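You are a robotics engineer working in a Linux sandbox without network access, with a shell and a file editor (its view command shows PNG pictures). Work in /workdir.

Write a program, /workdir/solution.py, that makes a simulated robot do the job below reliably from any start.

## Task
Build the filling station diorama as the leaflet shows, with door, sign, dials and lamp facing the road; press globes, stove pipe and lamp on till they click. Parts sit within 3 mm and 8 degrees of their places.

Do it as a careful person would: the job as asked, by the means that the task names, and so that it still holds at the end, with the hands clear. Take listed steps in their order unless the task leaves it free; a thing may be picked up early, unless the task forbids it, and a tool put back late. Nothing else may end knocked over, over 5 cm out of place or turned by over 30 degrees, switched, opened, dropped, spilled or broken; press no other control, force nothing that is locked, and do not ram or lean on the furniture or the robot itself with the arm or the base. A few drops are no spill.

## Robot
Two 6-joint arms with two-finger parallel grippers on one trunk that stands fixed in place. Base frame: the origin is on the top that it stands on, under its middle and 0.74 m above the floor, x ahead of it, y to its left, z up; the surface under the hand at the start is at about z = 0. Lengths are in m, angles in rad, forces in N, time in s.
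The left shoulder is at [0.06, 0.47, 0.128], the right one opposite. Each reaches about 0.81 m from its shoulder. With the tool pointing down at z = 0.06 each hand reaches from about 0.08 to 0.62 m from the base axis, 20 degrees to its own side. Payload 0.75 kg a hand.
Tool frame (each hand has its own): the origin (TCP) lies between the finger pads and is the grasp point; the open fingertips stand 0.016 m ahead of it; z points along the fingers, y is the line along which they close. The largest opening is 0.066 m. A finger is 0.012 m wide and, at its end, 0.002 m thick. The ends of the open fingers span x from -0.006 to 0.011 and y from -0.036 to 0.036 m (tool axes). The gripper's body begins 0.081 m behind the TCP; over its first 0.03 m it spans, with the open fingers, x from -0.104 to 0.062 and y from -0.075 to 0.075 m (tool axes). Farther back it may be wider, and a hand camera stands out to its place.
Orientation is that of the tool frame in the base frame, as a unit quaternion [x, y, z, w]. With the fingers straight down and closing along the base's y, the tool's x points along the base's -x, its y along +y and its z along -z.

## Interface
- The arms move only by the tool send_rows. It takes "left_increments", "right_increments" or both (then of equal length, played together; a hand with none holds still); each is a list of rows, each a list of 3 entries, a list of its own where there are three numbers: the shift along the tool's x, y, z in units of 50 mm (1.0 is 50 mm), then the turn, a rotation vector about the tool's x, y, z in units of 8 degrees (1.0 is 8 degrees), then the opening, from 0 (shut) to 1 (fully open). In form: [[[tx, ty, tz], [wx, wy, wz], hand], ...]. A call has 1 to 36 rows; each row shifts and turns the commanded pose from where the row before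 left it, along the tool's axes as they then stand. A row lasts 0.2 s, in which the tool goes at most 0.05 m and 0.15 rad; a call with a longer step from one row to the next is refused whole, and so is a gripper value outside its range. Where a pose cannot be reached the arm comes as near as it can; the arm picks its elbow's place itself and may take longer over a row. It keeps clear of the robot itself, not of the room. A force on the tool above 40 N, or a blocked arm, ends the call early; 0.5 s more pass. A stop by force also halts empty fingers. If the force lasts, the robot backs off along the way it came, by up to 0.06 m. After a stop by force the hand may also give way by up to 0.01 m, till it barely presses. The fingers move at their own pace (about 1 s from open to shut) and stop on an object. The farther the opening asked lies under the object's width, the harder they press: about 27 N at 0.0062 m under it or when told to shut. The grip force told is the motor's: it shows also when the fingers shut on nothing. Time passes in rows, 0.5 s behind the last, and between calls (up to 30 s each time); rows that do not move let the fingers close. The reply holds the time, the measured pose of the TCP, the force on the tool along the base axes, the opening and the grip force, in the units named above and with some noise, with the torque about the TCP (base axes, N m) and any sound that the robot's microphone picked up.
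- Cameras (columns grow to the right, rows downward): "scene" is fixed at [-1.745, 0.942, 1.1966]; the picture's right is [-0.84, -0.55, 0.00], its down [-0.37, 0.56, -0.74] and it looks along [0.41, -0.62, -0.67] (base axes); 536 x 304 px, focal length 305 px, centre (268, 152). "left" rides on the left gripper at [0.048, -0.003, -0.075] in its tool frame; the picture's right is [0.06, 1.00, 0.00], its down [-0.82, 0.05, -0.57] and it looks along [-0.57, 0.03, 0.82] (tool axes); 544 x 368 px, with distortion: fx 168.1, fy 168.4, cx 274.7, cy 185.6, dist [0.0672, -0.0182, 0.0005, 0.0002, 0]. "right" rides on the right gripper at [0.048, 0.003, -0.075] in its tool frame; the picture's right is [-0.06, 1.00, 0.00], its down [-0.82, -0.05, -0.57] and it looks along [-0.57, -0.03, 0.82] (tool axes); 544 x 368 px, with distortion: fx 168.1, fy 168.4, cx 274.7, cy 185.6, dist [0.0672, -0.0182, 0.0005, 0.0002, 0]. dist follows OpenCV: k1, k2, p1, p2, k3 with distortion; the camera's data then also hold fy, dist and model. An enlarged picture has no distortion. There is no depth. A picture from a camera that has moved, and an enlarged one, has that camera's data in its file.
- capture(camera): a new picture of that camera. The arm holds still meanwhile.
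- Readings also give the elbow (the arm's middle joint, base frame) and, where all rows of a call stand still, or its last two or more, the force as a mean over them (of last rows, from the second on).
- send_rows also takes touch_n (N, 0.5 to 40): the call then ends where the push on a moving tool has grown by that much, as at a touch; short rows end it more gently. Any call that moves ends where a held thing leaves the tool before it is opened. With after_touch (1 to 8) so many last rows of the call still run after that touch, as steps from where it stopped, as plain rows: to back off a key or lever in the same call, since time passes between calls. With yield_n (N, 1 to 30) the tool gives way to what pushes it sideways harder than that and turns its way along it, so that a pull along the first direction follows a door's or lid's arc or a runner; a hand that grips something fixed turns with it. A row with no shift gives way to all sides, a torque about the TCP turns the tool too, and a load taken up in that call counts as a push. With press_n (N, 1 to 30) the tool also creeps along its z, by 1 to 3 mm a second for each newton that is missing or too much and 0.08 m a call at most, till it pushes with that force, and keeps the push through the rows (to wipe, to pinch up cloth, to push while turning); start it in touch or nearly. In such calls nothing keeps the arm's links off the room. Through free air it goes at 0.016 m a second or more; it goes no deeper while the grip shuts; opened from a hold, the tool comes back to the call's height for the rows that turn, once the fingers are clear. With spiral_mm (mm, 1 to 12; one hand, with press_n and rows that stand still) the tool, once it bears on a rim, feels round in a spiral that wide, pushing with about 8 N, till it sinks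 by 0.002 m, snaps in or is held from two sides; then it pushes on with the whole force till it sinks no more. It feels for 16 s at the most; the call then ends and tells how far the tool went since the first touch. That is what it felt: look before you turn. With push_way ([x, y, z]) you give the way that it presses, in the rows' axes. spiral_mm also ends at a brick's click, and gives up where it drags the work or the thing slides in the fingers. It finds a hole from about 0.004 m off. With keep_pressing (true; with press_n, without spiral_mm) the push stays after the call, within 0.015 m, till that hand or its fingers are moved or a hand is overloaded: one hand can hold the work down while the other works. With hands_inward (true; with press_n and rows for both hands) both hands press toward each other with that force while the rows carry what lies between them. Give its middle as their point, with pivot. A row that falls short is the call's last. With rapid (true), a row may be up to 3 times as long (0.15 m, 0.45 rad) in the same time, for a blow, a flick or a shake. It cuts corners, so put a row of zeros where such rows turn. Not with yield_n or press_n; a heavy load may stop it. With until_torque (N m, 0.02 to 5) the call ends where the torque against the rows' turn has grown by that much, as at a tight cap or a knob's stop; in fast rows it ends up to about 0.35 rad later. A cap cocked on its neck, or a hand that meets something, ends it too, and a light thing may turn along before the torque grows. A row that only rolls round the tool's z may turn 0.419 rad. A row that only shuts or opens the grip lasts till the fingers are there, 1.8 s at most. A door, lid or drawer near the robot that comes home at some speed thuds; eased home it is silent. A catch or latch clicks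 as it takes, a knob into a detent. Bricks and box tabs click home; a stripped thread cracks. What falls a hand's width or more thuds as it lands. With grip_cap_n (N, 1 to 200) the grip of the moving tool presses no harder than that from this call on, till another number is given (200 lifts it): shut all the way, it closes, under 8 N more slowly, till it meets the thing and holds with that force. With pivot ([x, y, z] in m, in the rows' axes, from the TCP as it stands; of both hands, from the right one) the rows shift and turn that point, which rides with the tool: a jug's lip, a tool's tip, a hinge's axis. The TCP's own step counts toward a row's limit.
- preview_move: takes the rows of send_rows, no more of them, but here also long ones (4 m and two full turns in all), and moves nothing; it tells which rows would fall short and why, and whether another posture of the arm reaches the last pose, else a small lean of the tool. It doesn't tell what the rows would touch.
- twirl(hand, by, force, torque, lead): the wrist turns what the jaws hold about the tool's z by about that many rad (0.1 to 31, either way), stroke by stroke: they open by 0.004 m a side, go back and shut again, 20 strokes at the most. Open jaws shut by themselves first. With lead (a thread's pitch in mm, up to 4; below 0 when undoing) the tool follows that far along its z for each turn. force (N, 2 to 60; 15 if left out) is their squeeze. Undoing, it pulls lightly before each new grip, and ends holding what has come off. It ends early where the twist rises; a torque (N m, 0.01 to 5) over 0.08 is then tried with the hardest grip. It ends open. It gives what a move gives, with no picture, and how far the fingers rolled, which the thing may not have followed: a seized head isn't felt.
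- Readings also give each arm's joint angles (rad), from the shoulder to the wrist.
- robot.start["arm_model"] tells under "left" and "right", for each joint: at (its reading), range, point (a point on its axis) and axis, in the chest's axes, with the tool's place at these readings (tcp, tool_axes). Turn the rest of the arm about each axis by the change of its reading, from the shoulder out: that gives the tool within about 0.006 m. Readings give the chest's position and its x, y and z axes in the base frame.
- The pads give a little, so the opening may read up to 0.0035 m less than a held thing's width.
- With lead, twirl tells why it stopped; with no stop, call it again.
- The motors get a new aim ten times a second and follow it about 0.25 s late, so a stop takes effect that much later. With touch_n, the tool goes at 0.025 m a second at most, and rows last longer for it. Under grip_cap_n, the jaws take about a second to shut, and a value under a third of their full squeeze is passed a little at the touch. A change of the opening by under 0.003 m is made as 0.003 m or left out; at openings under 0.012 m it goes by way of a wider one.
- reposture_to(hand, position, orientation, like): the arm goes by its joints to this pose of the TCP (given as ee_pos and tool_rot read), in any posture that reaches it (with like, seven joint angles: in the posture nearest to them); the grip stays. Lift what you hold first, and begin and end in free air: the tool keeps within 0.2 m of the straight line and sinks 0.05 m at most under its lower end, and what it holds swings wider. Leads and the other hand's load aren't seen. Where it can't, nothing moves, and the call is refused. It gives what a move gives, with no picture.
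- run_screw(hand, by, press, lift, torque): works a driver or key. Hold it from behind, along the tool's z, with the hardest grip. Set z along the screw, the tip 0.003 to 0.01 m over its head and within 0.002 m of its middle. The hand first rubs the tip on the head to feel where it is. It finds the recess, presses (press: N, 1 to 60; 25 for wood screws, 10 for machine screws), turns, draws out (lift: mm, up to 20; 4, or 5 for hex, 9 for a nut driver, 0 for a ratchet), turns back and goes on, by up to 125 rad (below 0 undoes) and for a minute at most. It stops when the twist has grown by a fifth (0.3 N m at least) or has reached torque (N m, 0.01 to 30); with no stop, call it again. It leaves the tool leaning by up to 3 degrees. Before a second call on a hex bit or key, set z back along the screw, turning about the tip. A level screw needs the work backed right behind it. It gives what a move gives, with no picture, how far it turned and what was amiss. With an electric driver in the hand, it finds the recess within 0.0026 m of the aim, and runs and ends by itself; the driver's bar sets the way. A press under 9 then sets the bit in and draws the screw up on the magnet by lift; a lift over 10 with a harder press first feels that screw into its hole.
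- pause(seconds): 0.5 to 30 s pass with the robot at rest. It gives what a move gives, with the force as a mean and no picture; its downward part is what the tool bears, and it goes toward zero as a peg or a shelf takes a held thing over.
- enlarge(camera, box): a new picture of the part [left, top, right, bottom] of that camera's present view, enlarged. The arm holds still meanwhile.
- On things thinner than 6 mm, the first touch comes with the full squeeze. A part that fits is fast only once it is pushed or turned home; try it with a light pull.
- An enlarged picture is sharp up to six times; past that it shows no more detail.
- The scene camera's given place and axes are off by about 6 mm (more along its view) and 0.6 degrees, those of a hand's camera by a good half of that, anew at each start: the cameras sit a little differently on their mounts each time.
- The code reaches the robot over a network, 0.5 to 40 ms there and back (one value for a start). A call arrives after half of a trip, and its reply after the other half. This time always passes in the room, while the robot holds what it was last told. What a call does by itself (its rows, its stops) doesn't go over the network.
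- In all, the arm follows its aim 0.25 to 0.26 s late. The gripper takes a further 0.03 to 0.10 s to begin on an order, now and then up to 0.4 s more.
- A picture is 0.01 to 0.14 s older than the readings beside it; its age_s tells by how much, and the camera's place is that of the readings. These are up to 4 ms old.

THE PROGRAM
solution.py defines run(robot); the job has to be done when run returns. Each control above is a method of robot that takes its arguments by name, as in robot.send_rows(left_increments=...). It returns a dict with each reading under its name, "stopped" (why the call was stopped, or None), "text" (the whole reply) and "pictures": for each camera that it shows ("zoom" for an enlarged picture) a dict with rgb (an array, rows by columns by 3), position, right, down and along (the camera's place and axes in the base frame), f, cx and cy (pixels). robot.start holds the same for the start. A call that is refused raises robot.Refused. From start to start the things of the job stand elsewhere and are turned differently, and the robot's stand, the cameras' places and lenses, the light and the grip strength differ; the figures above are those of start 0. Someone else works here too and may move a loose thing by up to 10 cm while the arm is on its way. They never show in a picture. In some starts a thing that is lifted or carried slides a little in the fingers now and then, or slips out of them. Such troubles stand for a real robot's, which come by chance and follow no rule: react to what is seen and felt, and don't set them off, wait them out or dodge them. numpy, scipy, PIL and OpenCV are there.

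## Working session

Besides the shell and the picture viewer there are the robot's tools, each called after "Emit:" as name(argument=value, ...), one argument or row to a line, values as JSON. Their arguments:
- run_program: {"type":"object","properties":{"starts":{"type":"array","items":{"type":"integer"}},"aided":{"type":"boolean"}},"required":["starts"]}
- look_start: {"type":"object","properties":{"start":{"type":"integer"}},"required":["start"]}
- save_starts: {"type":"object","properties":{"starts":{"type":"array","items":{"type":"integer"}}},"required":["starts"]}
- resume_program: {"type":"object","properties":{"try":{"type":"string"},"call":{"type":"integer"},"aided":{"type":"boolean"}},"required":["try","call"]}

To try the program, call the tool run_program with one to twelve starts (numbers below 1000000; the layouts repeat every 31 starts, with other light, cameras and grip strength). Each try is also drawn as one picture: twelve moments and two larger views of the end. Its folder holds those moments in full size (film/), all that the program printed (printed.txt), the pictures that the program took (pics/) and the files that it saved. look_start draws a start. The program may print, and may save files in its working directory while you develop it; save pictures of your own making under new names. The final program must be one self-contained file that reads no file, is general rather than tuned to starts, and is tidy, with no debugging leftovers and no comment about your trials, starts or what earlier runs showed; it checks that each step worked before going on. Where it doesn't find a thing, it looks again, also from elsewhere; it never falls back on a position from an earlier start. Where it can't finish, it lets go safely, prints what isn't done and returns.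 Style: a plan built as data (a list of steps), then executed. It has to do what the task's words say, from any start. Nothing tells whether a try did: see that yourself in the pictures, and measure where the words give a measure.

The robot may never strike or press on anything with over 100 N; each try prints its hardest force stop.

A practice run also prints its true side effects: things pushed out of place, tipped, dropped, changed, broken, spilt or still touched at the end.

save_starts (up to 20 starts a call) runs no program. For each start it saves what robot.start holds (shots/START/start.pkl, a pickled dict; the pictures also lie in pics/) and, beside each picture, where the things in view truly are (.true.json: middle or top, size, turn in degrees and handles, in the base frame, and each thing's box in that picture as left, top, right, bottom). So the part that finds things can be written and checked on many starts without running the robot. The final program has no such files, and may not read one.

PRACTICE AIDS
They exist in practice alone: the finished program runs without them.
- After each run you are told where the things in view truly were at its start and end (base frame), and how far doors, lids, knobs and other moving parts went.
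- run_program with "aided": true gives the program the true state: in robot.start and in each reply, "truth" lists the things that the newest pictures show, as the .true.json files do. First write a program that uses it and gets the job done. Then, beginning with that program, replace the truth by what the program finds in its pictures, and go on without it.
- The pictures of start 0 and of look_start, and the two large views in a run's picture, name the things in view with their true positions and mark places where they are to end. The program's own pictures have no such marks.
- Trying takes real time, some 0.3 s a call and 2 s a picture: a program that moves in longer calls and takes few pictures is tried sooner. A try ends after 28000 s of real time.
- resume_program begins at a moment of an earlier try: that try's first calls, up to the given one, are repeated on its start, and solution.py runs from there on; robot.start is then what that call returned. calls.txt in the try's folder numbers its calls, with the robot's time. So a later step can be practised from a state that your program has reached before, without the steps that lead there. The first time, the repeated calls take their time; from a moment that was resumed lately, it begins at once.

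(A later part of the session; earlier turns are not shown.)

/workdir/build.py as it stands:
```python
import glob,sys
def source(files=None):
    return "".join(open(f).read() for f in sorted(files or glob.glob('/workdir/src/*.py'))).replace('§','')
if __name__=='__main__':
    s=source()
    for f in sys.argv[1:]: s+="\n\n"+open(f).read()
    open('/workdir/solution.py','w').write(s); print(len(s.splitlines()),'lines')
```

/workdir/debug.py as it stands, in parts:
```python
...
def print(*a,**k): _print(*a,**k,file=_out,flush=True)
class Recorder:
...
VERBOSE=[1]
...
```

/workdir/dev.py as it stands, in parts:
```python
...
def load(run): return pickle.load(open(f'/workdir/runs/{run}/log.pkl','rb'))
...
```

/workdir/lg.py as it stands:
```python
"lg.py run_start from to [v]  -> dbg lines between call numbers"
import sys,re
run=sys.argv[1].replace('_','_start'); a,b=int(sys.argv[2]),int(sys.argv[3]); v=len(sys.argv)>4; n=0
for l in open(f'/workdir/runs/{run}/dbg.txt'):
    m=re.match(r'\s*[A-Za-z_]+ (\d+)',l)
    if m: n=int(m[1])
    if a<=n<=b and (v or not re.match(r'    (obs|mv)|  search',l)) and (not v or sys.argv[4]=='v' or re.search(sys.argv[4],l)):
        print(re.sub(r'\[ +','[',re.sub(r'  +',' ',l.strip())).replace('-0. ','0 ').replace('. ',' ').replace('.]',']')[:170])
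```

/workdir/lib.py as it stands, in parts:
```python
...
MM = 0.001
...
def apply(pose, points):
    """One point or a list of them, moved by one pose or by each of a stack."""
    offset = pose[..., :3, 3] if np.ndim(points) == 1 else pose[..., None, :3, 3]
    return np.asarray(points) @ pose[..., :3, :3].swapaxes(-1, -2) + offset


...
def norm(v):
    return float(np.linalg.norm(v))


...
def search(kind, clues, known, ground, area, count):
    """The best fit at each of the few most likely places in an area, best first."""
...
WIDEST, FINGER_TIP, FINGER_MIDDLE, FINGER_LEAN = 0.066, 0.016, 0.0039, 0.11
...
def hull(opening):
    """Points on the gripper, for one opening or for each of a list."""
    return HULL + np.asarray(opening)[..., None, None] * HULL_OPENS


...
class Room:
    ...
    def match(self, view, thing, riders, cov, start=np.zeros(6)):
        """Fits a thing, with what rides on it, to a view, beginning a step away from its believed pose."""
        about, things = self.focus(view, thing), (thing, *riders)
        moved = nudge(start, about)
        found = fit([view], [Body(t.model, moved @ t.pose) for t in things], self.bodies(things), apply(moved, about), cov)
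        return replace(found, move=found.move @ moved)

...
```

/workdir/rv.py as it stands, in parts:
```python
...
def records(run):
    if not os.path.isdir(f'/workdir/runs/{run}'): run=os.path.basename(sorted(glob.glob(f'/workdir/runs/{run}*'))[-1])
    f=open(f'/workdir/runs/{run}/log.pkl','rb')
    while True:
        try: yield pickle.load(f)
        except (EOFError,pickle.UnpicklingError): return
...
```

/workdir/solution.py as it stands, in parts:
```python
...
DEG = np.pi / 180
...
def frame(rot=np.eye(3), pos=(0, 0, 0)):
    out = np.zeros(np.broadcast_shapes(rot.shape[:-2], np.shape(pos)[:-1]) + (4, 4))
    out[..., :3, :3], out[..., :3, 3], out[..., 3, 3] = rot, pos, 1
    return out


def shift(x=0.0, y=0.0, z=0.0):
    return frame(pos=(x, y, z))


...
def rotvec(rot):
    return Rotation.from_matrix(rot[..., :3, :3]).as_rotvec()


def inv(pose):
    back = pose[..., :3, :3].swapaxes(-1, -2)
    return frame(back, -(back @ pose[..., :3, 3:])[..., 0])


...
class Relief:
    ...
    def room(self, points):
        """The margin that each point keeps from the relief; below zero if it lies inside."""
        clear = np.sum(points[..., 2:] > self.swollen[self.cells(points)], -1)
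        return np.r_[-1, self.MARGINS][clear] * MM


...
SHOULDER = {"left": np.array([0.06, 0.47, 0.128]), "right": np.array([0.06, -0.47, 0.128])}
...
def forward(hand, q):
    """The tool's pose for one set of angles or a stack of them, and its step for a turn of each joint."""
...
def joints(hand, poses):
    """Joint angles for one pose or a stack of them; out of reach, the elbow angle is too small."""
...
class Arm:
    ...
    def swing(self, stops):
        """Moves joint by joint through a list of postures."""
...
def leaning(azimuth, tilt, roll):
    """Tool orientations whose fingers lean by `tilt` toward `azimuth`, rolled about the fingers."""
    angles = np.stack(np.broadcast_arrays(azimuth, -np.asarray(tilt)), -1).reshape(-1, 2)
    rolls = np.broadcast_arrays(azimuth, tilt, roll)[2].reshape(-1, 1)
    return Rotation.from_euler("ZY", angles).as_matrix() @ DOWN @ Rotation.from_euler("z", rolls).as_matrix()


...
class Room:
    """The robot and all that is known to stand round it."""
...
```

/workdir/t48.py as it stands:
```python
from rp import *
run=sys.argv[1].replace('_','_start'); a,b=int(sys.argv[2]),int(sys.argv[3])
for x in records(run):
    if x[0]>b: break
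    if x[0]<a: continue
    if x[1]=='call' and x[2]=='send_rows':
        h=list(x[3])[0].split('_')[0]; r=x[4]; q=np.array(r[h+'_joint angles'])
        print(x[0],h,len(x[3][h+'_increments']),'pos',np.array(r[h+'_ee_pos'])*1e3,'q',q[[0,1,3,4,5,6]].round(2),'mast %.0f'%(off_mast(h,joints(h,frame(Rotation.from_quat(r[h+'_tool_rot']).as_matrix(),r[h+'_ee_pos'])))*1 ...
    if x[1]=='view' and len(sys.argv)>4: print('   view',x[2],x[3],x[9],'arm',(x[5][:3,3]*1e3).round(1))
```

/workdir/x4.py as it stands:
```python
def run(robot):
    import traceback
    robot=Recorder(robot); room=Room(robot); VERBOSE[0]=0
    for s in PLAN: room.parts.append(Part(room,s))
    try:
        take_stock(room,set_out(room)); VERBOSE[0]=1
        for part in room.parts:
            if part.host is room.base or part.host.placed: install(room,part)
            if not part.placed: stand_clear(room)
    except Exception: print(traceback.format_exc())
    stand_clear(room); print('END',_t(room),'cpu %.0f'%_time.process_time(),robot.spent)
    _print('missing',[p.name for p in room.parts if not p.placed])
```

View /workdir/v/a.png

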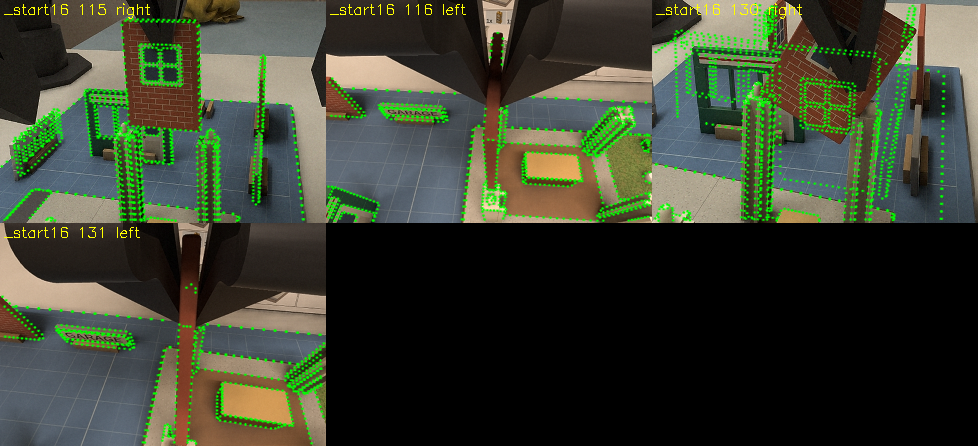

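```bash
cd /workdir && cat > t56.py <<'E'
import re,glob,collections,numpy as np,sys
np.set_printoptions(precision=1,suppress=True,linewidth=170)
P=collections.defaultdict(list); N=collections.defaultdict(list); S=collections.defaultdict(list); R=collections.defaultdict(list)
for f in sorted(sum([glob.glob(f'runs/{r}_*/dbg.txt') for r in sys.argv[1:]],[])):
    n=0; off=[]
    for l in open(f):
        if l.startswith('STEP'): name=re.match(r'STEP \d+ t\d+ cpu \d+ (.*)',l)[1]; name=name.replace('left ','').replace('right ','').replace('red ','').replace('yellow ',''); n=0
        m=re.match(r'\s*(peck|slide_home) (\d+) t\d+ (\w+) offset \[(.*?)\]',l)
        if m:
            v=np.array([float(x) for x in m[4].split()])
            if m[1]=='peck':
                n+=1; last=v
                if m[3]=='True': P[name].append(v)
            elif m[3]=='True': N[name].append(n); S[name].append(v); R[f[5:17]].append(n)
            else: print(f[5:17],m[2],name,'slide',m[3],'peck',last,'->',v)
for k in P:
    a=np.abs(np.array(P[k])); s=np.abs(np.array(S[k]))
    print('%-13s'%k,'pecks',np.bincount(N[k])[1:],'xy95',np.percentile(a[:,:2],95,axis=0),'max',a[:,:2].max(0),'z',np.percentile(a[:,2],[5,50,100]),'| end xy',s[:,:2].max(0))
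print({k[4:]:sum(v)-len(v) for k,v in R.items()})
E
python t56.py 019 020 021
```

```text
021_start16/ 131 side wall slide False peck [ 3.4 -0.4 72.4 -0.1 -0.6  0.4] -> [-20.3  -2.9  47.4  -1.8  30.5   3.2]
021_start16/ 139 side wall slide X peck [-1.2  1.7 69.7  0.3  0.1 -0.2] -> [  2.5 -10.5  28.   -0.7  -3.4  -3.9]
021_start16/ 159 side wall slide X peck [ 0.8  0.2 69.3 -0.   0.1  0.3] -> [-10.7 -15.2  22.6  -1.1  -2.7  -1.7]
021_start28/ 595 pump's globe slide False peck [ 2.  -0.1  3.2  0.2 -0.  -0. ] -> [ 3.7 -0.5  3.6 -0.6 -1.3 -0. ]
counter       pecks [26  2  2] xy95 [0.6 0.9] max [0.7 0.9] z [0.9 3.1 5.2] | end xy [0.8 1.1]
side wall     pecks [47 11  0  4  1] xy95 [0.8 0.8] max [3.4 1.7] z [67.7 70.3 72.9] | end xy [1.5 2.2]
back wall     pecks [19 10  1  0  0  1] xy95 [0.8 0.9] max [0.9 1. ] z [67.4 70.4 73. ] | end xy [2.2 1.1]
shop front    pecks [20  8  2] xy95 [0.7 0.9] max [0.8 1. ] z [67.8 70.4 72.9] | end xy [1.1 0.8]
roof          pecks [22  3  2  1  2  1  0  1] xy95 [0.8 0.6] max [1.3 0.6] z [0.4 2.8 5. ] | end xy [1.4 0.9]
stove pipe    pecks [25  6] xy95 [0.9 1. ] max [1.6 1.1] z [1.4 3.7 5.8] | end xy [1.4 1.4]
sign          pecks [27  3  1] xy95 [0.9 1.3] max [1.5 1.7] z [0.7 3.3 5.6] | end xy [1.5 1.4]
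oil drum      pecks [22  6  2  0  0  0  0  0  1] xy95 [0.6 0.6] max [0.8 0.7] z [1.5 3.6 6. ] | end xy [0.8 0.8]
fence         pecks [24  3  3  1] xy95 [0.5 1.2] max [0.7 1.3] z [3.5 4.9 6.7] | end xy [1.1 1.6]
pump island   pecks [24  4  3  0  0  0  1] xy95 [0.6 0.8] max [0.8 1.1] z [2.5 4.  5.2] | end xy [0.9 0.8]
pump          pecks [55  6  0  2  0  1] xy95 [1.1 0.8] max [1.3 1.1] z [3.2 4.7 6.7] | end xy [1.4 1.5]
lamp          pecks [24  9  0  0  2  0  0  1] xy95 [1.  0.8] max [1.2 0.9] z [3.  4.8 7. ] | end xy [5.9 1.8]
pump's globe  pecks [55  5  1  1] xy95 [1.5 1.1] max [2.  1.4] z [1.5 2.6 4.8] | end xy [5.2 4.3]
{'start10/': 9, 'start17/': 10, 'start20/': 9, 'start23/': 1, 'start26/': 2, 'start29/': 13, 'start6/d': 9, 'start7/d': 5, 'start31/': 4, 'start32/': 2, 'start33/': 2, 'start34/': 6, 'start35/': 4, 'start36/': 5, 'start39/': 6, 'start42/': 14, 'start44/': 7, 'start45/': 3, 'start48/': 0, 'start49/': 12, 'start15/': 11, 'start16/': 3, 'start19/': 3, 'start22/': 3, 'start24/': 3, 'start27/': 15, 'start28/': 4, 'start52/': 1, 'start56/': 24, 'start61/': 4}
```

```bash
cd /workdir && python lg.py 021_33 77 90 v | grep -v obs | cut -c1-130; python t48.py 021_33 76 90 | cut -c1-220; python - <<'E'
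from rp import *
for x in records('021_start33'):
    if x[0]==86 and x[1]=='call': print(x[4]['text'][:900]); break
E
```

```text
search 77 counter [191 412 10] up0.0 e0.44 c0.56
confirm 77 t147 counter 0.34/0.51/0.78 0.43/0.56/0.87 0.34/0.51/0.78 0.43/0.56/0.87 moved [0 -0.1 0.9 1.3 -0.2 0.1]
mv 78 t149 3 off [0.7 -7.4 11.8 -0.9 0.2 0 ] F [-1.1 -0.9 3.4]
mv 80 t150 2 off [0.8 -8.9 15.2 -0.8 0.1 -0.1] F [0.4 -1.4 3.3]
mv 81 t150 2 off [0.6 -9 15.1 -0.8 0.1 -0.1] F [1.3 -1.9 3.4]
mv 82 t151 2 off [0.6 -9 15 -0.8 0.1 -0.1] F [0.2 -1.1 3.3]
mv 83 t152 2 off [0.6 -8.9 15 -0.8 0.1 -0.1] F [0.8 -2 3.2]
mv 84 t153 2 off [0.5 -8.8 14.9 -0.8 0.1 -0.1] F [0.9 -0.5 3.3]
mv 85 t154 2 off [0.5 -8.7 14.9 -0.8 0.1 -0.1] F [0.7 -0.5 2.8]
mv 86 t154 8 off [1.4 -18 29.9 -0.8 0.1 -0.1] F [-0.1 -1 2.9]
mv 87 t155 3 off [1.4 -17.9 29.7 -0.8 0.1 -0.1] F [0 -2.6 2.9]
mv 88 t156 3 off [1.4 -17.8 29.7 -0.8 0.1 -0.1] F [-0.5 -2.3 3.6]
grip 89 t157 0.0 -> 0.0 F 22.6 moved [-0.2 0.1 0.5 0.1 0.1 -0.1]
Setback: the fingers did not close on the counter as they should.
grip 90 t159 52.9 -> 52.4 F 0.0 moved [0.4 0.1 0.1 0 0 0.2]
76 left 3 pos [164.2 359.3  55.2] q [ 0.99 -0.14  2.44 -0.13  1.31 -0.46] mast 262 None []
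78 left 3 pos [164.2 367.   43.5] q [ 0.97 -0.12  2.48 -0.15  1.26 -0.46] mast 267 None ["reach, approached as far as the arm can: row 2 (row 2: the arm would meet the robot's"]
80 left 2 pos [163.9 367.5  43.4] q [ 0.97 -0.12  2.48 -0.15  1.26 -0.46] mast 266 None ["reach, approached as far as the arm can: row 1 (row 1: the arm would meet the robot's"]
81 left 2 pos [163.7 367.4  43.3] q [ 0.97 -0.12  2.48 -0.15  1.26 -0.46] mast 266 None ["reach, approached as far as the arm can: row 1 (row 1: the arm would meet the robot's"]
82 left 2 pos [163.7 367.4  43.2] q [ 0.97 -0.12  2.48 -0.15  1.26 -0.46] mast 266 None ["reach, approached as far as the arm can: row 1 (row 1: the arm would meet the robot's"]
83 left 2 pos [163.7 367.5  43.2] q [ 0.97 -0.12  2.48 -0.15  1.26 -0.46] mast 266 None ["reach, approached as far as the arm can: row 1 (row 1: the arm would meet the robot's"]
84 left 2 pos [163.6 367.6  43.1] q [ 0.97 -0.12  2.48 -0.15  1.26 -0.46] mast 266 None ["reach, approached as far as the arm can: row 1 (row 1: the arm would meet the robot's"]
85 left 2 pos [163.6 367.7  43.1] q [ 0.97 -0.12  2.48 -0.15  1.26 -0.46] mast 266 None ["reach, approached as far as the arm can: row 1 (row 1: the arm would meet the robot's"]
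86 left 8 pos [163.9 367.9  42.9] q [ 0.97 -0.12  2.48 -0.15  1.25 -0.46] mast 267 None ["reach, approached as far as the arm can: row 2 (row 2: the arm would meet the robot's"]
87 left 3 pos [163.9 368.   42.7] q [ 0.97 -0.12  2.48 -0.15  1.25 -0.46] mast 267 None ["reach, approached as far as the arm can: row 1 (row 1: the arm would meet the robot's"]
88 left 3 pos [163.9 368.1  42.7] q [ 0.97 -0.12  2.48 -0.15  1.25 -0.46] mast 267 None ["reach, approached as far as the arm can: row 1 (row 1: the arm would meet the robot's"]
89 left 2 pos [164.  368.2  42.2] q [ 0.97 -0.12  2.48 -0.15  1.25 -0.45] mast 267 None []
90 left 2 pos [164.  368.6  42.3] q [ 0.97 -0.11  2.48 -0.15  1.25 -0.46] mast 267 None []
time: 154.4
left_ee_pos: [0.1639, 0.3679, 0.0429]
left_tool_rot: [0.663, 0.707, 0.122, -0.213]
left_wrist_force: [-0.1, -1.0, 2.9]
left_torque: [0.19, 0.17, 0.15]
left_finger_gap: 0.053
left_grasp_force: 0.1
left_joint angles: [0.97, -0.117, 0.0, 2.484, -0.148, 1.255, -0.456]
left_elbow: [0.0739, 0.45, 0.433]
left hand out of reach, approached as far as the arm can: row 2 (row 2: the arm would meet the robot's body; short by 0.004 m and 0.0 rad)
right_ee_pos: [0.2899, -0.4269, 0.2062]
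right_tool_rot: [-0.624, 0.695, 0.232, 0.272]
right_wrist_force: [0.1, 0.1, -0.2]
right_torque: [-0.03, 0.05, -0.03]
right_finger_gap: 0.066
right_grasp_force: 0.1
right_joint angles: [-0.396, -0.396, 0.0, 2.211, 0.698, 1.56, -1.955]
right_elbow: [0.0039, -0.4468, 0.4279]
left joints allow a turn about the tool's z of: [0.0, -1.396]
chest position: [-0.0001, 0.0001, 0.1281]
chest axes: [[1.0, 0.0, 0.0], [0.
```

```bash
cd /workdir && cat > x5.py <<'E'
def rows_of(poses, opening):
    return [[(s[:3,3]/0.05).tolist(), (rotvec(s)/(8*DEG)).tolist(), opening] for s in inv(poses[:-1]) @ poses[1:]]
def run(robot):
    import re, pickle
    robot=Recorder(robot); room=Room(robot); VERBOSE[0]=0
    arm=room.arms['left']; S=SHOULDER['left']
    arm.swing([joints('left',frame(leaning(-0.6,0,0)[0],[0.28,0.32,0.2]))])
    out=[]
    def probe(az,tilt,lean,roll,z,opening):
        out_dir=np.array([np.cos(az),np.sin(az),0])
        rot=leaning(az+lean,tilt,roll)[0]
        radii=np.arange(0.25,0.075,-0.0075)
        P=np.array([frame(rot,np.r_[(S+r*out_dir)[:2],z]) for r in radii])
        q0=arm.q+arm.lead; q1=joints('left',shift(z=.08)@P[0])
        way=forward('left',np.linspace(q0,q1,10))[0]
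        try: t=robot.preview_move(left_increments=rows_of(np.concatenate([way,P]),opening))['text']
        except robot.Refused as e: t='REFUSED '+str(e)
        out.append((az,tilt,lean,roll,z,opening,P,t))
        if len(out)<4: print(t)
    for z in (0.012,0.04):
        for tilt,lean in [(0,0)]+list(product((20,40),(0,90,180,270))):
            for roll in (0,60,120,-60,-120,170):
                probe(-0.6,tilt*DEG,lean*DEG,roll*DEG,z,0.8)
    for op in (0.,.4,1.):
        for tilt,lean,roll in ((0,0,0),(0,0,90),(30,180,0),(30,180,90)):
            probe(-0.6,tilt*DEG,lean*DEG,roll*DEG,0.012,op)
    for az in (0.,-.3,-.9,-1.2):
        for z in (.012,.025,.06,.09):
            probe(az,30*DEG,np.pi,0,z,.8)
    pickle.dump(out,open('probe.pkl','wb'))
E
cp solution.py v/keep.py; python build.py debug.py x5.py
```

```text
2675 lines
```

Emit:
run_program(
  starts=[33],
)

```text
start 33: the program ran to its end; ended at 5 s after 137 calls; force stops 0; side effects: none; picture: runs/022_start33/film.png
truly, at the start (base frame, m): shop counter middle [0.176, 0.4, 0.01], turned 7.0 degrees; brick back wall middle [0.427, 0.311, 0.047], turned -90.0 degrees; brick side wall middle [0.355, 0.336, 0.047], turned -90.0 degrees; brick side wall middle [0.283, 0.336, 0.047], turned -90.0 degrees; shop front middle [0.295, 0.216, 0.047], turned 0.0 degrees; flat roof middle [0.407, -0.259, 0.02], turned -88.0 degrees; garage sign middle [0.427, 0.201, 0.024], turned -90.0 degrees; pump island middle [0.286, -0.255, 0.019], turned 64.0 degrees; red petrol pump middle [0.2, -0.073, 0.04], turned -21.0 degrees; yellow petrol pump middle [0.176, -0.115, 0.04], turned 43.0 degrees; oil drum middle [0.22, -0.336, 0.025], turned -54.0 degrees; stove pipe middle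 [0.289, -0.374, 0.017], turned 165.0 degrees; pump globe middle [0.289, 0.162, 0.018], turned -11.0 degrees; street lamp middle [0.343, -0.398, 0.013], turned -85.0 degrees; diorama base middle [0.325, -0.009, 0.059], turned -90.0 degrees; blue project board middle [0.315, -0.009, 0.01], turned -90.0 degrees
truly, at the end (base frame, m): shop counter middle [0.176, 0.4, 0.01], turned 7.0 degrees; brick back wall middle [0.427, 0.311, 0.047], turned -90.0 degrees; brick side wall middle [0.355, 0.336, 0.047], turned -90.0 degrees; brick side wall middle [0.283, 0.336, 0.047], turned -90.0 degrees; shop front middle [0.295, 0.216, 0.047], turned 0.0 degrees; flat roof middle [0.407, -0.259, 0.02], turned -88.0 degrees; garage sign middle [0.427, 0.201, 0.024], turned -90.0 degrees; pump island middle [0.286, -0.255, 0.019], turned 64.0 degrees; oil drum middle [0.22, -0.336, 0.025], turned -54.0 degrees; picket fence middle [0.197, 0.196, 0.029], turned -90.0 degrees; stove pipe middle [0.289, -0.374, 0.017], turned 165.0 degrees; pump globe middle [0.289, 0.162, 0.018], turned -11.0 degrees; street lamp middle [0.343, -0.398, 0.013], turned -85.0 degrees; diorama base middle [0.325, -0.009, 0.059], turned -90.0 degrees; blue project board middle [0.315, -0.009, 0.01], turned -90.0 degrees; diorama leaflet middle [0.587, -0.055, 0.133], turned -90.0 degrees
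```

```bash
cd /workdir && python build.py debug.py x4.py; head -c 2500 runs/022_start33/dbg.txt
```

```text
2657 lines
left hand would fall short: row 22, 23, 24, 25, 26, 27, 28, 29, 30, 31, 32, 33 (row 22: the arm would meet the robot's body; short by 0.009 m and 0.0 rad; no clear posture reaches the last pose from here)
left hand would fall short: row 20, 21, 22, 23, 24, 25, 26, 27, 28, 29, 30, 31, 32, 33 (row 20: the arm would meet the robot's body; short by 0.007 m and 0.0 rad; no clear posture reaches the last pose from here)
left hand would fall short: row 20, 21, 22, 23, 24, 25, 26, 27, 28, 29, 30, 31, 32, 33 (row 20: the arm would meet the robot's body; short by 0.008 m and 0.0 rad; no clear posture reaches the last pose from here)
```

```bash
cd /workdir && cat > t57.py <<'E'
from lib import *
import pickle,re
out=pickle.load(open('runs/022_start33/probe.pkl','rb')); S=SHOULDER['left']
rows=[]
for az,tilt,lean,roll,z,op,P,t in out:
    m=re.search(r'\(row (\d+): ([^;]*); short by ([\d.]+) m',t)
    if not m: rows.append('%3.0f t%2.0f l%3.0f r%4.0f z%2.0f o%.1f ok %s'%(np.degrees(az),np.degrees(tilt),np.degrees(lean),np.degrees(roll),z*1e3,op,t[:30])); continue
    k=int(m[1])-10; why='body' if 'body' in m[2] else m[2][:25]
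    if k<1: rows.append('%3.0f t%2.0f l%3.0f r%4.0f z%2.0f o%.1f early %s'%(np.degrees(az),np.degrees(tilt),np.degrees(lean),np.degrees(roll),z*1e3,op,why)); continue
    T=P[k].copy(); out_dir=np.array([np.cos(az),np.sin(az),0]); T[:3,3]+=float(m[3])*out_dir
    H=apply(T,hull(op*WIDEST)); r=np.linalg.norm((H-S)[:,:2],axis=1); fing=hull(0)[:,2]>-0.046
    i=r[fing].argmin(); j=r[~fing].argmin(); q=joints('left',T)
    rows.append('%3.0f t%2.0f l%3.0f r%4.0f z%2.0f o%.1f R%3.0f %s fing r%3.0f z%3.0f hous r%3.0f z%3.0f q%.2f %.2f'%(np.degrees(az),np.degrees(tilt),np.degrees(lean),np.degrees(roll),z*1e3,op,norm((T[:3,3]-S)[:2])*1e3,why,r[fing][i]*1e3,H[fing][i,2]*1e3,r[~fing][j]*1e3,H[~fing][j,2]*1e3,q[1],q[2]))
print('\n'.join(rows[:54:1])); print('\n'.join(rows[54:60])); print('\n'.join(rows[108:]))
E
python t57.py
```

```text
-34 t 0 l  0 r   0 z12 o0.8 R169 body fing r145 z 57 hous r107 z102 q-0.31 2.70
-34 t 0 l  0 r  60 z12 o0.8 R182 body fing r116 z 57 hous r 99 z120 q-0.26 2.66
-34 t 0 l  0 r 120 z12 o0.8 R183 body fing r117 z 57 hous r101 z120 q-0.26 2.66
-34 t 0 l  0 r -60 z12 o0.8 R182 body fing r116 z 57 hous r 99 z120 q-0.26 2.66
-34 t 0 l  0 r-120 z12 o0.8 R182 body fing r116 z 57 hous r100 z120 q-0.26 2.66
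-34 t 0 l  0 r 170 z12 o0.8 R167 body fing r137 z 57 hous r 61 z147 q-0.32 2.71
-34 t20 l  0 r   0 z12 o0.8 R205 body fing r167 z 45 hous r 99 z218 q-0.38 2.82
-34 t20 l  0 r  60 z12 o0.8 R216 body fing r138 z 32 hous r 99 z214 q-0.34 2.79
-34 t20 l  0 r 120 z12 o0.8 R219 body fing r142 z 32 hous r103 z214 q-0.33 2.78
-34 t20 l  0 r -60 z12 o0.8 R216 body fing r138 z 32 hous r 99 z214 q-0.34 2.79
-34 t20 l  0 r-120 z12 o0.8 R220 body fing r143 z 32 hous r104 z214 q-0.32 2.78
-34 t20 l  0 r 170 z12 o0.8 early body
-34 t20 l 90 r   0 z12 o0.8 R184 body fing r124 z 59 hous r106 z 94 q-0.17 2.63
-34 t20 l 90 r  60 z12 o0.8 R169 body fing r116 z 67 hous r103 z131 q-0.21 2.68
-34 t20 l 90 r 120 z12 o0.8 R151 body fing r109 z 41 hous r 88 z 81 q-0.27 2.73
-34 t20 l 90 r -60 z12 o0.8 early joint 6 at its end (1 is 
-34 t20 l 90 r-120 z12 o0.8 R169 body fing r116 z 67 hous r 90 z 88 q-0.21 2.68
-34 t20 l 90 r 170 z12 o0.8 R188 body fing r124 z 60 hous r107 z 90 q-0.16 2.62
-34 t20 l180 r   0 z12 o0.8 early joint 6 at its end (1 is 
-34 t20 l180 r  60 z12 o0.8 R160 body fing r114 z 77 hous r110 z112 q-0.07 2.52
-34 t20 l180 r 120 z12 o0.8 R161 body fing r115 z 77 hous r110 z112 q-0.07 2.52
-34 t20 l180 r -60 z12 o0.8 R160 body fing r114 z 77 hous r110 z112 q-0.07 2.52
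-34 t20 l180 r-120 z12 o0.8 R162 body fing r116 z 77 hous r111 z112 q-0.07 2.52
-34 t20 l180 r 170 z12 o0.8 R124 body fing r108 z  2 hous r 87 z 98 q-0.18 2.65
-34 t20 l270 r   0 z12 o0.8 R184 body fing r124 z 59 hous r106 z 94 q-0.17 2.63
-34 t20 l270 r  60 z12 o0.8 early joint 6 at its end (1 is 
-34 t20 l270 r 120 z12 o0.8 R175 body fing r123 z 67 hous r 95 z 88 q-0.19 2.66
-34 t20 l270 r -60 z12 o0.8 R169 body fing r116 z 67 hous r103 z131 q-0.21 2.68
-34 t20 l270 r-120 z12 o0.8 R152 body fing r110 z 41 hous r 89 z 81 q-0.27 2.73
-34 t20 l270 r 170 z12 o0.8 R190 body fing r130 z 53 hous r114 z 85 q-0.15 2.61
-34 t40 l  0 r   0 z12 o0.8 R219 body fing r172 z 28 hous r 50 z169 q-0.36 3.01
-34 t40 l  0 r  60 z12 o0.8 R231 body fing r152 z  4 hous r 53 z162 q-0.31 2.97
-34 t40 l  0 r 120 z12 o0.8 R236 body fing r156 z  4 hous r 57 z162 q-0.29 2.96
-34 t40 l  0 r -60 z12 o0.8 R233 body fing r153 z  4 hous r 54 z162 q-0.30 2.97
-34 t40 l  0 r-120 z12 o0.8 R237 body fing r157 z  4 hous r 58 z162 q-0.29 2.96
-34 t40 l  0 r 170 z12 o0.8 early body
-34 t40 l 90 r   0 z12 o0.8 R183 body fing r123 z 64 hous r108 z 90 q0.05 2.57
-34 t40 l 90 r  60 z12 o0.8 R171 body fing r117 z 71 hous r105 z103 q0.02 2.60
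-34 t40 l 90 r 120 z12 o0.8 R160 body fing r121 z 22 hous r103 z 73 q0.00 2.63
-34 t40 l 90 r -60 z12 o0.8 R146 body fing r109 z 22 hous r 57 z103 q-0.02 2.67
-34 t40 l 90 r-120 z12 o0.8 R170 body fing r116 z 71 hous r105 z104 q0.02 2.61
-34 t40 l 90 r 170 z12 o0.8 R179 body fing r116 z 57 hous r103 z 82 q0.04 2.58
-34 t40 l180 r   0 z12 o0.8 early joint 6 at its end (1 is 
-34 t40 l180 r  60 z12 o0.8 R147 body fing r118 z 16 hous r134 z123 q0.17 2.38
-34 t40 l180 r 120 z12 o0.8 R151 body fing r118 z 19 hous r136 z124 q0.17 2.37
-34 t40 l180 r -60 z12 o0.8 R147 body fing r118 z 16 hous r134 z123 q0.17 2.38
-34 t40 l180 r-120 z12 o0.8 R151 body fing r118 z 19 hous r136 z124 q0.17 2.37
-34 t40 l180 r 170 z12 o0.8 R119 body fing r101 z  9 hous r114 z105 q0.10 2.49
-34 t40 l270 r   0 z12 o0.8 R184 body fing r124 z 64 hous r109 z 90 q0.05 2.57
-34 t40 l270 r  60 z12 o0.8 R151 body fing r113 z 22 hous r 60 z103 q-0.01 2.66
-34 t40 l270 r 120 z12 o0.8 R173 body fing r119 z 71 hous r109 z104 q0.03 2.60
-34 t40 l270 r -60 z12 o0.8 R171 body fing r117 z 71 hous r105 z103 q0.02 2.60
-34 t40 l270 r-120 z12 o0.8 R160 body fing r121 z 22 hous r103 z 73 q0.00 2.63
-34 t40 l270 r 170 z12 o0.8 R183 body fing r125 z 44 hous r112 z 86 q0.05 2.57
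-34 t 0 l  0 r   0 z40 o0.8 R128 body fing r106 z 85 hous r 66 z130 q-0.59 2.77
-34 t 0 l  0 r  60 z40 o0.8 R180 body fing r114 z 85 hous r 97 z148 q-0.37 2.62
-34 t 0 l  0 r 120 z40 o0.8 R179 body fing r113 z 85 hous r 97 z148 q-0.37 2.63
-34 t 0 l  0 r -60 z40 o0.8 R179 body fing r113 z 85 hous r 96 z148 q-0.37 2.63
-34 t 0 l  0 r-120 z40 o0.8 R179 body fing r113 z 85 hous r 97 z148 q-0.37 2.63
-34 t 0 l  0 r 170 z40 o0.8 R141 body fing r111 z 85 hous r 35 z175 q-0.53 2.73
-34 t 0 l  0 r   0 z12 o0.0 R169 body fing r141 z 57 hous r107 z102 q-0.31 2.70
-34 t 0 l  0 r  90 z12 o0.0 R178 body fing r144 z 57 hous r101 z120 q-0.28 2.67
-34 t30 l180 r   0 z12 o0.0 early joint 6 at its end (1 is 
-34 t30 l180 r  90 z12 o0.0 R153 body fing r143 z -1 hous r124 z117 q0.04 2.45
-34 t 0 l  0 r   0 z12 o0.4 R169 body fing r142 z 57 hous r107 z102 q-0.31 2.70
-34 t 0 l  0 r  90 z12 o0.4 R178 body fing r131 z 57 hous r101 z120 q-0.28 2.67
-34 t30 l180 r   0 z12 o0.4 early joint 6 at its end (1 is 
-34 t30 l180 r  90 z12 o0.4 R153 body fing r132 z  6 hous r124 z117 q0.04 2.45
-34 t 0 l  0 r   0 z12 o1.0 R169 body fing r146 z 57 hous r107 z102 q-0.31 2.70
-34 t 0 l  0 r  90 z12 o1.0 R178 body fing r111 z 57 hous r101 z120 q-0.28 2.67
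-34 t30 l180 r   0 z12 o1.0 early joint 6 at its end (1 is 
-34 t30 l180 r  90 z12 o1.0 R153 body fing r115 z 16 hous r124 z117 q0.04 2.45
  0 t30 l180 r   0 z12 o0.8 early joint 6 at its end (1 is 
  0 t30 l180 r   0 z25 o0.8 early joint 6 at its end (1 is 
  0 t30 l180 r   0 z60 o0.8 early joint 6 at its end (1 is 
  0 t30 l180 r   0 z90 o0.8 early joint 6 at its end (1 is 
-17 t30 l180 r   0 z12 o0.8 early joint 6 at its end (1 is 
-17 t30 l180 r   0 z25 o0.8 early joint 6 at its end (1 is 
-17 t30 l180 r   0 z60 o0.8 early joint 6 at its end (1 is 
-17 t30 l180 r   0 z90 o0.8 early joint 6 at its end (1 is 
-52 t30 l180 r   0 z12 o0.8 early joint 6 at its end (1 is 
-52 t30 l180 r   0 z25 o0.8 early joint 6 at its end (1 is 
-52 t30 l180 r   0 z60 o0.8 early joint 6 at its end (1 is 
-52 t30 l180 r   0 z90 o0.8 early joint 6 at its end (1 is 
-69 t30 l180 r   0 z12 o0.8 early joint 6 at its end (1 is 
-69 t30 l180 r   0 z25 o0.8 early joint 6 at its end (1 is 
-69 t30 l180 r   0 z60 o0.8 early joint 6 at its end (1 is 
-69 t30 l180 r   0 z90 o0.8 early joint 6 at its end (1 is 
```

```bash
cd /workdir && cat > t58.py <<'E'
from lib import *
import pickle,re
out=pickle.load(open('runs/022_start33/probe.pkl','rb')); S=SHOULDER['left']
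RIM=np.array([(x,s*y,z) for s in(-1,1) for x,y,z in ((4,35,16),(-22,66,-45),(0,66,-45),(22,66,-45),(-30,78,-76),(30,78,-76),(62,15,-68),(-104,20,-92))])*MM
def off(T,R,H):
    p=apply(T,RIM)-S*[1,1,0]; return np.maximum(np.linalg.norm(p[...,:2],axis=-1)-R,p[...,2]-H).min(-1)
D=[]
for az,tilt,lean,roll,z,op,P,t in out:
    m=re.search(r'\(row (\d+): ([^;]*); short by ([\d.]+) m',t)
    if not m or 'body' not in m[2] or int(m[1])<11: continue
    T=P[int(m[1])-10].copy(); T[:3,3]+=float(m[3])*np.array([np.cos(az),np.sin(az),0])
    if joints('left',T)[2]<2.7: D.append((T,np.degrees([tilt,lean,roll]).round(),z))
for R,H in ((.108,.105),(.11,.11),(.112,.115)):
    o=np.array([off(d[0],R,H) for d in D])*1e3; print(R,H,len(o),np.percentile(o,[0,5,25,50,75,95,100]).round(1))
for d,v in zip(D,o):
    if v>3 or v<-8: print(d[1],d[2],v.round(1),joints('left',d[0])[1:3].round(2))
E
python t58.py; python lg.py 021_56 640 660 v | grep -v obs | cut -c1-140; python lg.py 021_52 271 292 | cut -c1-140
```

```text
0.108 0.105 76 [-13.9  -7.7  -1.4   1.6   4.7  12.   13.8]
0.11 0.11 76 [-15.9  -9.7  -5.1  -0.9   1.7  10.   11.8]
0.112 0.115 76 [-17.9 -11.7  -7.1  -3.   -0.3   8.    9.8]
[ 0.  0. 60.] 0.012 -11.7 [-0.26  2.66]
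[  0.   0. 120.] 0.012 -10.7 [-0.26  2.66]
[  0.   0. -60.] 0.012 -11.7 [-0.26  2.66]
[   0.    0. -120.] 0.012 -11.7 [-0.26  2.66]
[  20.   90. -120.] 0.012 -17.9 [-0.21  2.68]
[ 20. 180. 170.] 0.012 -17.3 [-0.18  2.65]
[ 20. 270. 120.] 0.012 -13.0 [-0.19  2.66]
[ 20. 270. 170.] 0.012 4.0 [-0.15  2.61]
[ 40.  90. 120.] 0.012 -8.3 [0.   2.63]
[ 40.  90. -60.] 0.012 -10.2 [-0.02  2.67]
[ 40.  90. 170.] 0.012 -8.3 [0.04 2.58]
[ 40. 180.  60.] 0.012 5.4 [0.17 2.38]
[ 40. 180. 120.] 0.012 4.8 [0.17 2.37]
[ 40. 180. -60.] 0.012 5.4 [0.17 2.38]
[  40.  180. -120.] 0.012 4.8 [0.17 2.37]
[ 40. 270.  60.] 0.012 -10.2 [-0.01  2.66]
[  40.  270. -120.] 0.012 -8.3 [0.   2.63]
[20. 90. 60.] 0.04 -8.6 [-0.36  2.67]
[ 20. 180. 170.] 0.04 6.5 [-0.27  2.59]
[ 20. 270. -60.] 0.04 -10.0 [-0.37  2.68]
[ 20. 270. 170.] 0.04 -9.0 [-0.3   2.62]
[ 40.  90. 120.] 0.04 -11.3 [-0.15  2.65]
[  40.   90. -120.] 0.04 -8.8 [-0.12  2.62]
[ 40. 180.  60.] 0.04 9.8 [0.09 2.35]
[ 40. 180. 120.] 0.04 8.8 [0.1  2.34]
[ 40. 180. -60.] 0.04 9.8 [0.09 2.35]
[  40.  180. -120.] 0.04 7.8 [0.09 2.34]
[ 40. 180. 170.] 0.04 8.9 [0.04 2.41]
[  40.  270. -120.] 0.04 -11.3 [-0.15  2.65]
mv 640 t1026 6 off [0.1 -0.7 -0.5 -0.5 0.5 0.1] F [0.8 -0.5 -7.3]
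plan 640 t1026 lamp right 11.9 tilt 26 az 165 cam up > tilt 66 az 90 cam lo final [0 0 30] w13 d12
search 643 lamp [279 -293 18] up-0.0 e0.53 c0.52
confirm 643 t1036 lamp 0.53/0.52/0.77 0.52/0.53/0.75 moved [-0.7 -2.1 0.3 3.3 1.4 -0.3]
mv 644 t1038 3 off [1 -1.2 0.1 -0.2 -0.4 0.1] F [9.4 4.1 -2.8]
search 645 lamp [279 -293 18] up-0.0 e0.58 c0.54
confirm 645 t1038 lamp 0.52/0.53/0.75 0.60/0.54/0.79 0.52/0.53/0.75 0.60/0.54/0.79 moved [-0.2 0 0.3 5.2 -0.2 -0.4]
mv 646 t1040 3 off [-0.3 0 0.6 0.2 0.2 -0.1] F [1.5 0.9 3.8]
mv 648 t1041 1 off [-0.7 0 -0.1 -0.2 0.2 0.3] F [1.7 -1.1 3.1]
mv 649 t1042 4 off [3 -0.9 3.5 0.1 0 -0.4] F [3.1 -2.7 22 ]
mv 650 t1043 1 off [3 -1 3.3 0.3 -0.6 -1.2] F [6.1 -4.6 34.4]
mv 651 t1044 1 off [2.9 -1 3.2 0.2 -0.5 -0.9] F [-5.9 -10.4 37.5]
STOPPED 652 send_rows stopped in row 1 (right hand): the force on the tool passed its limit at 40 N (the readings are from after the stop); 
grip 652 t1045 0.0 -> 17.4 F 0.1 moved [0.1 -0.2 -0.1 0.3 0.2 -0.3]
Setback: the fingers did not close on the lamp as they should.
grip 653 t1046 21.7 -> 21.1 F 0.0 moved [0.4 1 -0.1 -0.1 0 0 ]
mv 654 t1047 4 off [0.1 -1.3 3.4 0 -0.3 0.3] F [-0.1 1 -6.5]
plan 654 t1047 lamp right 9.3 tilt 38 az 179 cam lo > tilt 54 az 75 cam up final [0 0 30] w13 d12
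search 657 lamp [304 -295 17] up-0.0 e0.19 c-0.04
confirm 657 t1057 lamp 0.56/0.39/0.84 0.19/-0.02/0.47 moved [-0.2 -3.6 -0.3 0.5 0.9 -0.4]
mv 658 t1059 3 off [0.5 1.2 1.8 0.2 -0.4 0 ] F [10.1 5.1 -2.9]
search 659 lamp [279 -296 18] up-0.1 e0.58 c0.37
confirm 659 t1059 lamp 0.56/0.39/0.84 0.58/0.37/0.84 0.56/0.39/0.84 0.58/0.37/0.84 moved [-0.1 0.3 0.1 0 0 0 ]
mv 660 t1061 3 off [1 -0.5 1.3 0.2 -0.4 0 ] F [2.6 0.3 3.3]
regain 271 t415 roof sup 0.71 sh 0.89 n 311 moved [0 0.4 -0.2 0.1 0 0.1]
check 271 t415 None offset [-0.4 0 -0.2 0.1 0.1 0.1] sd
STEP 271 t415 cpu 114 stove pipe
plan 271 t415 stove pipe right 12.7 tilt 58 az 124 cam lo > tilt 30 az 1 cam up final [0 0 17] w13 d12
confirm 275 t434 stove pipe 0.63/0.47/0.91 0.64/0.46/0.92 moved [-1.9 0.4 0.4 1.4 -0.8 0 ]
confirm 277 t436 stove pipe 0.64/0.47/0.92 0.76/0.36/0.93 0.22/0.11/0.32 0.45/0.37/0.52 moved [0 0.7 -0.2 1.1 -1.1 -0.1]
grip 289 t446 0.0 -> 0.0 F 26.1 moved [-0.1 0 0.9 -0.1 -0.4 -0.2]
Setback: the fingers did not close on the stove pipe as they should.
grip 290 t447 25.9 -> 26.0 F 0.1 moved [0 0.3 0.6 0.2 0 0.1]
plan 291 t449 stove pipe right 29.1 tilt 13 az -141 cam up > tilt 2 az -30 cam up station [0 0 17] w14 d12
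```

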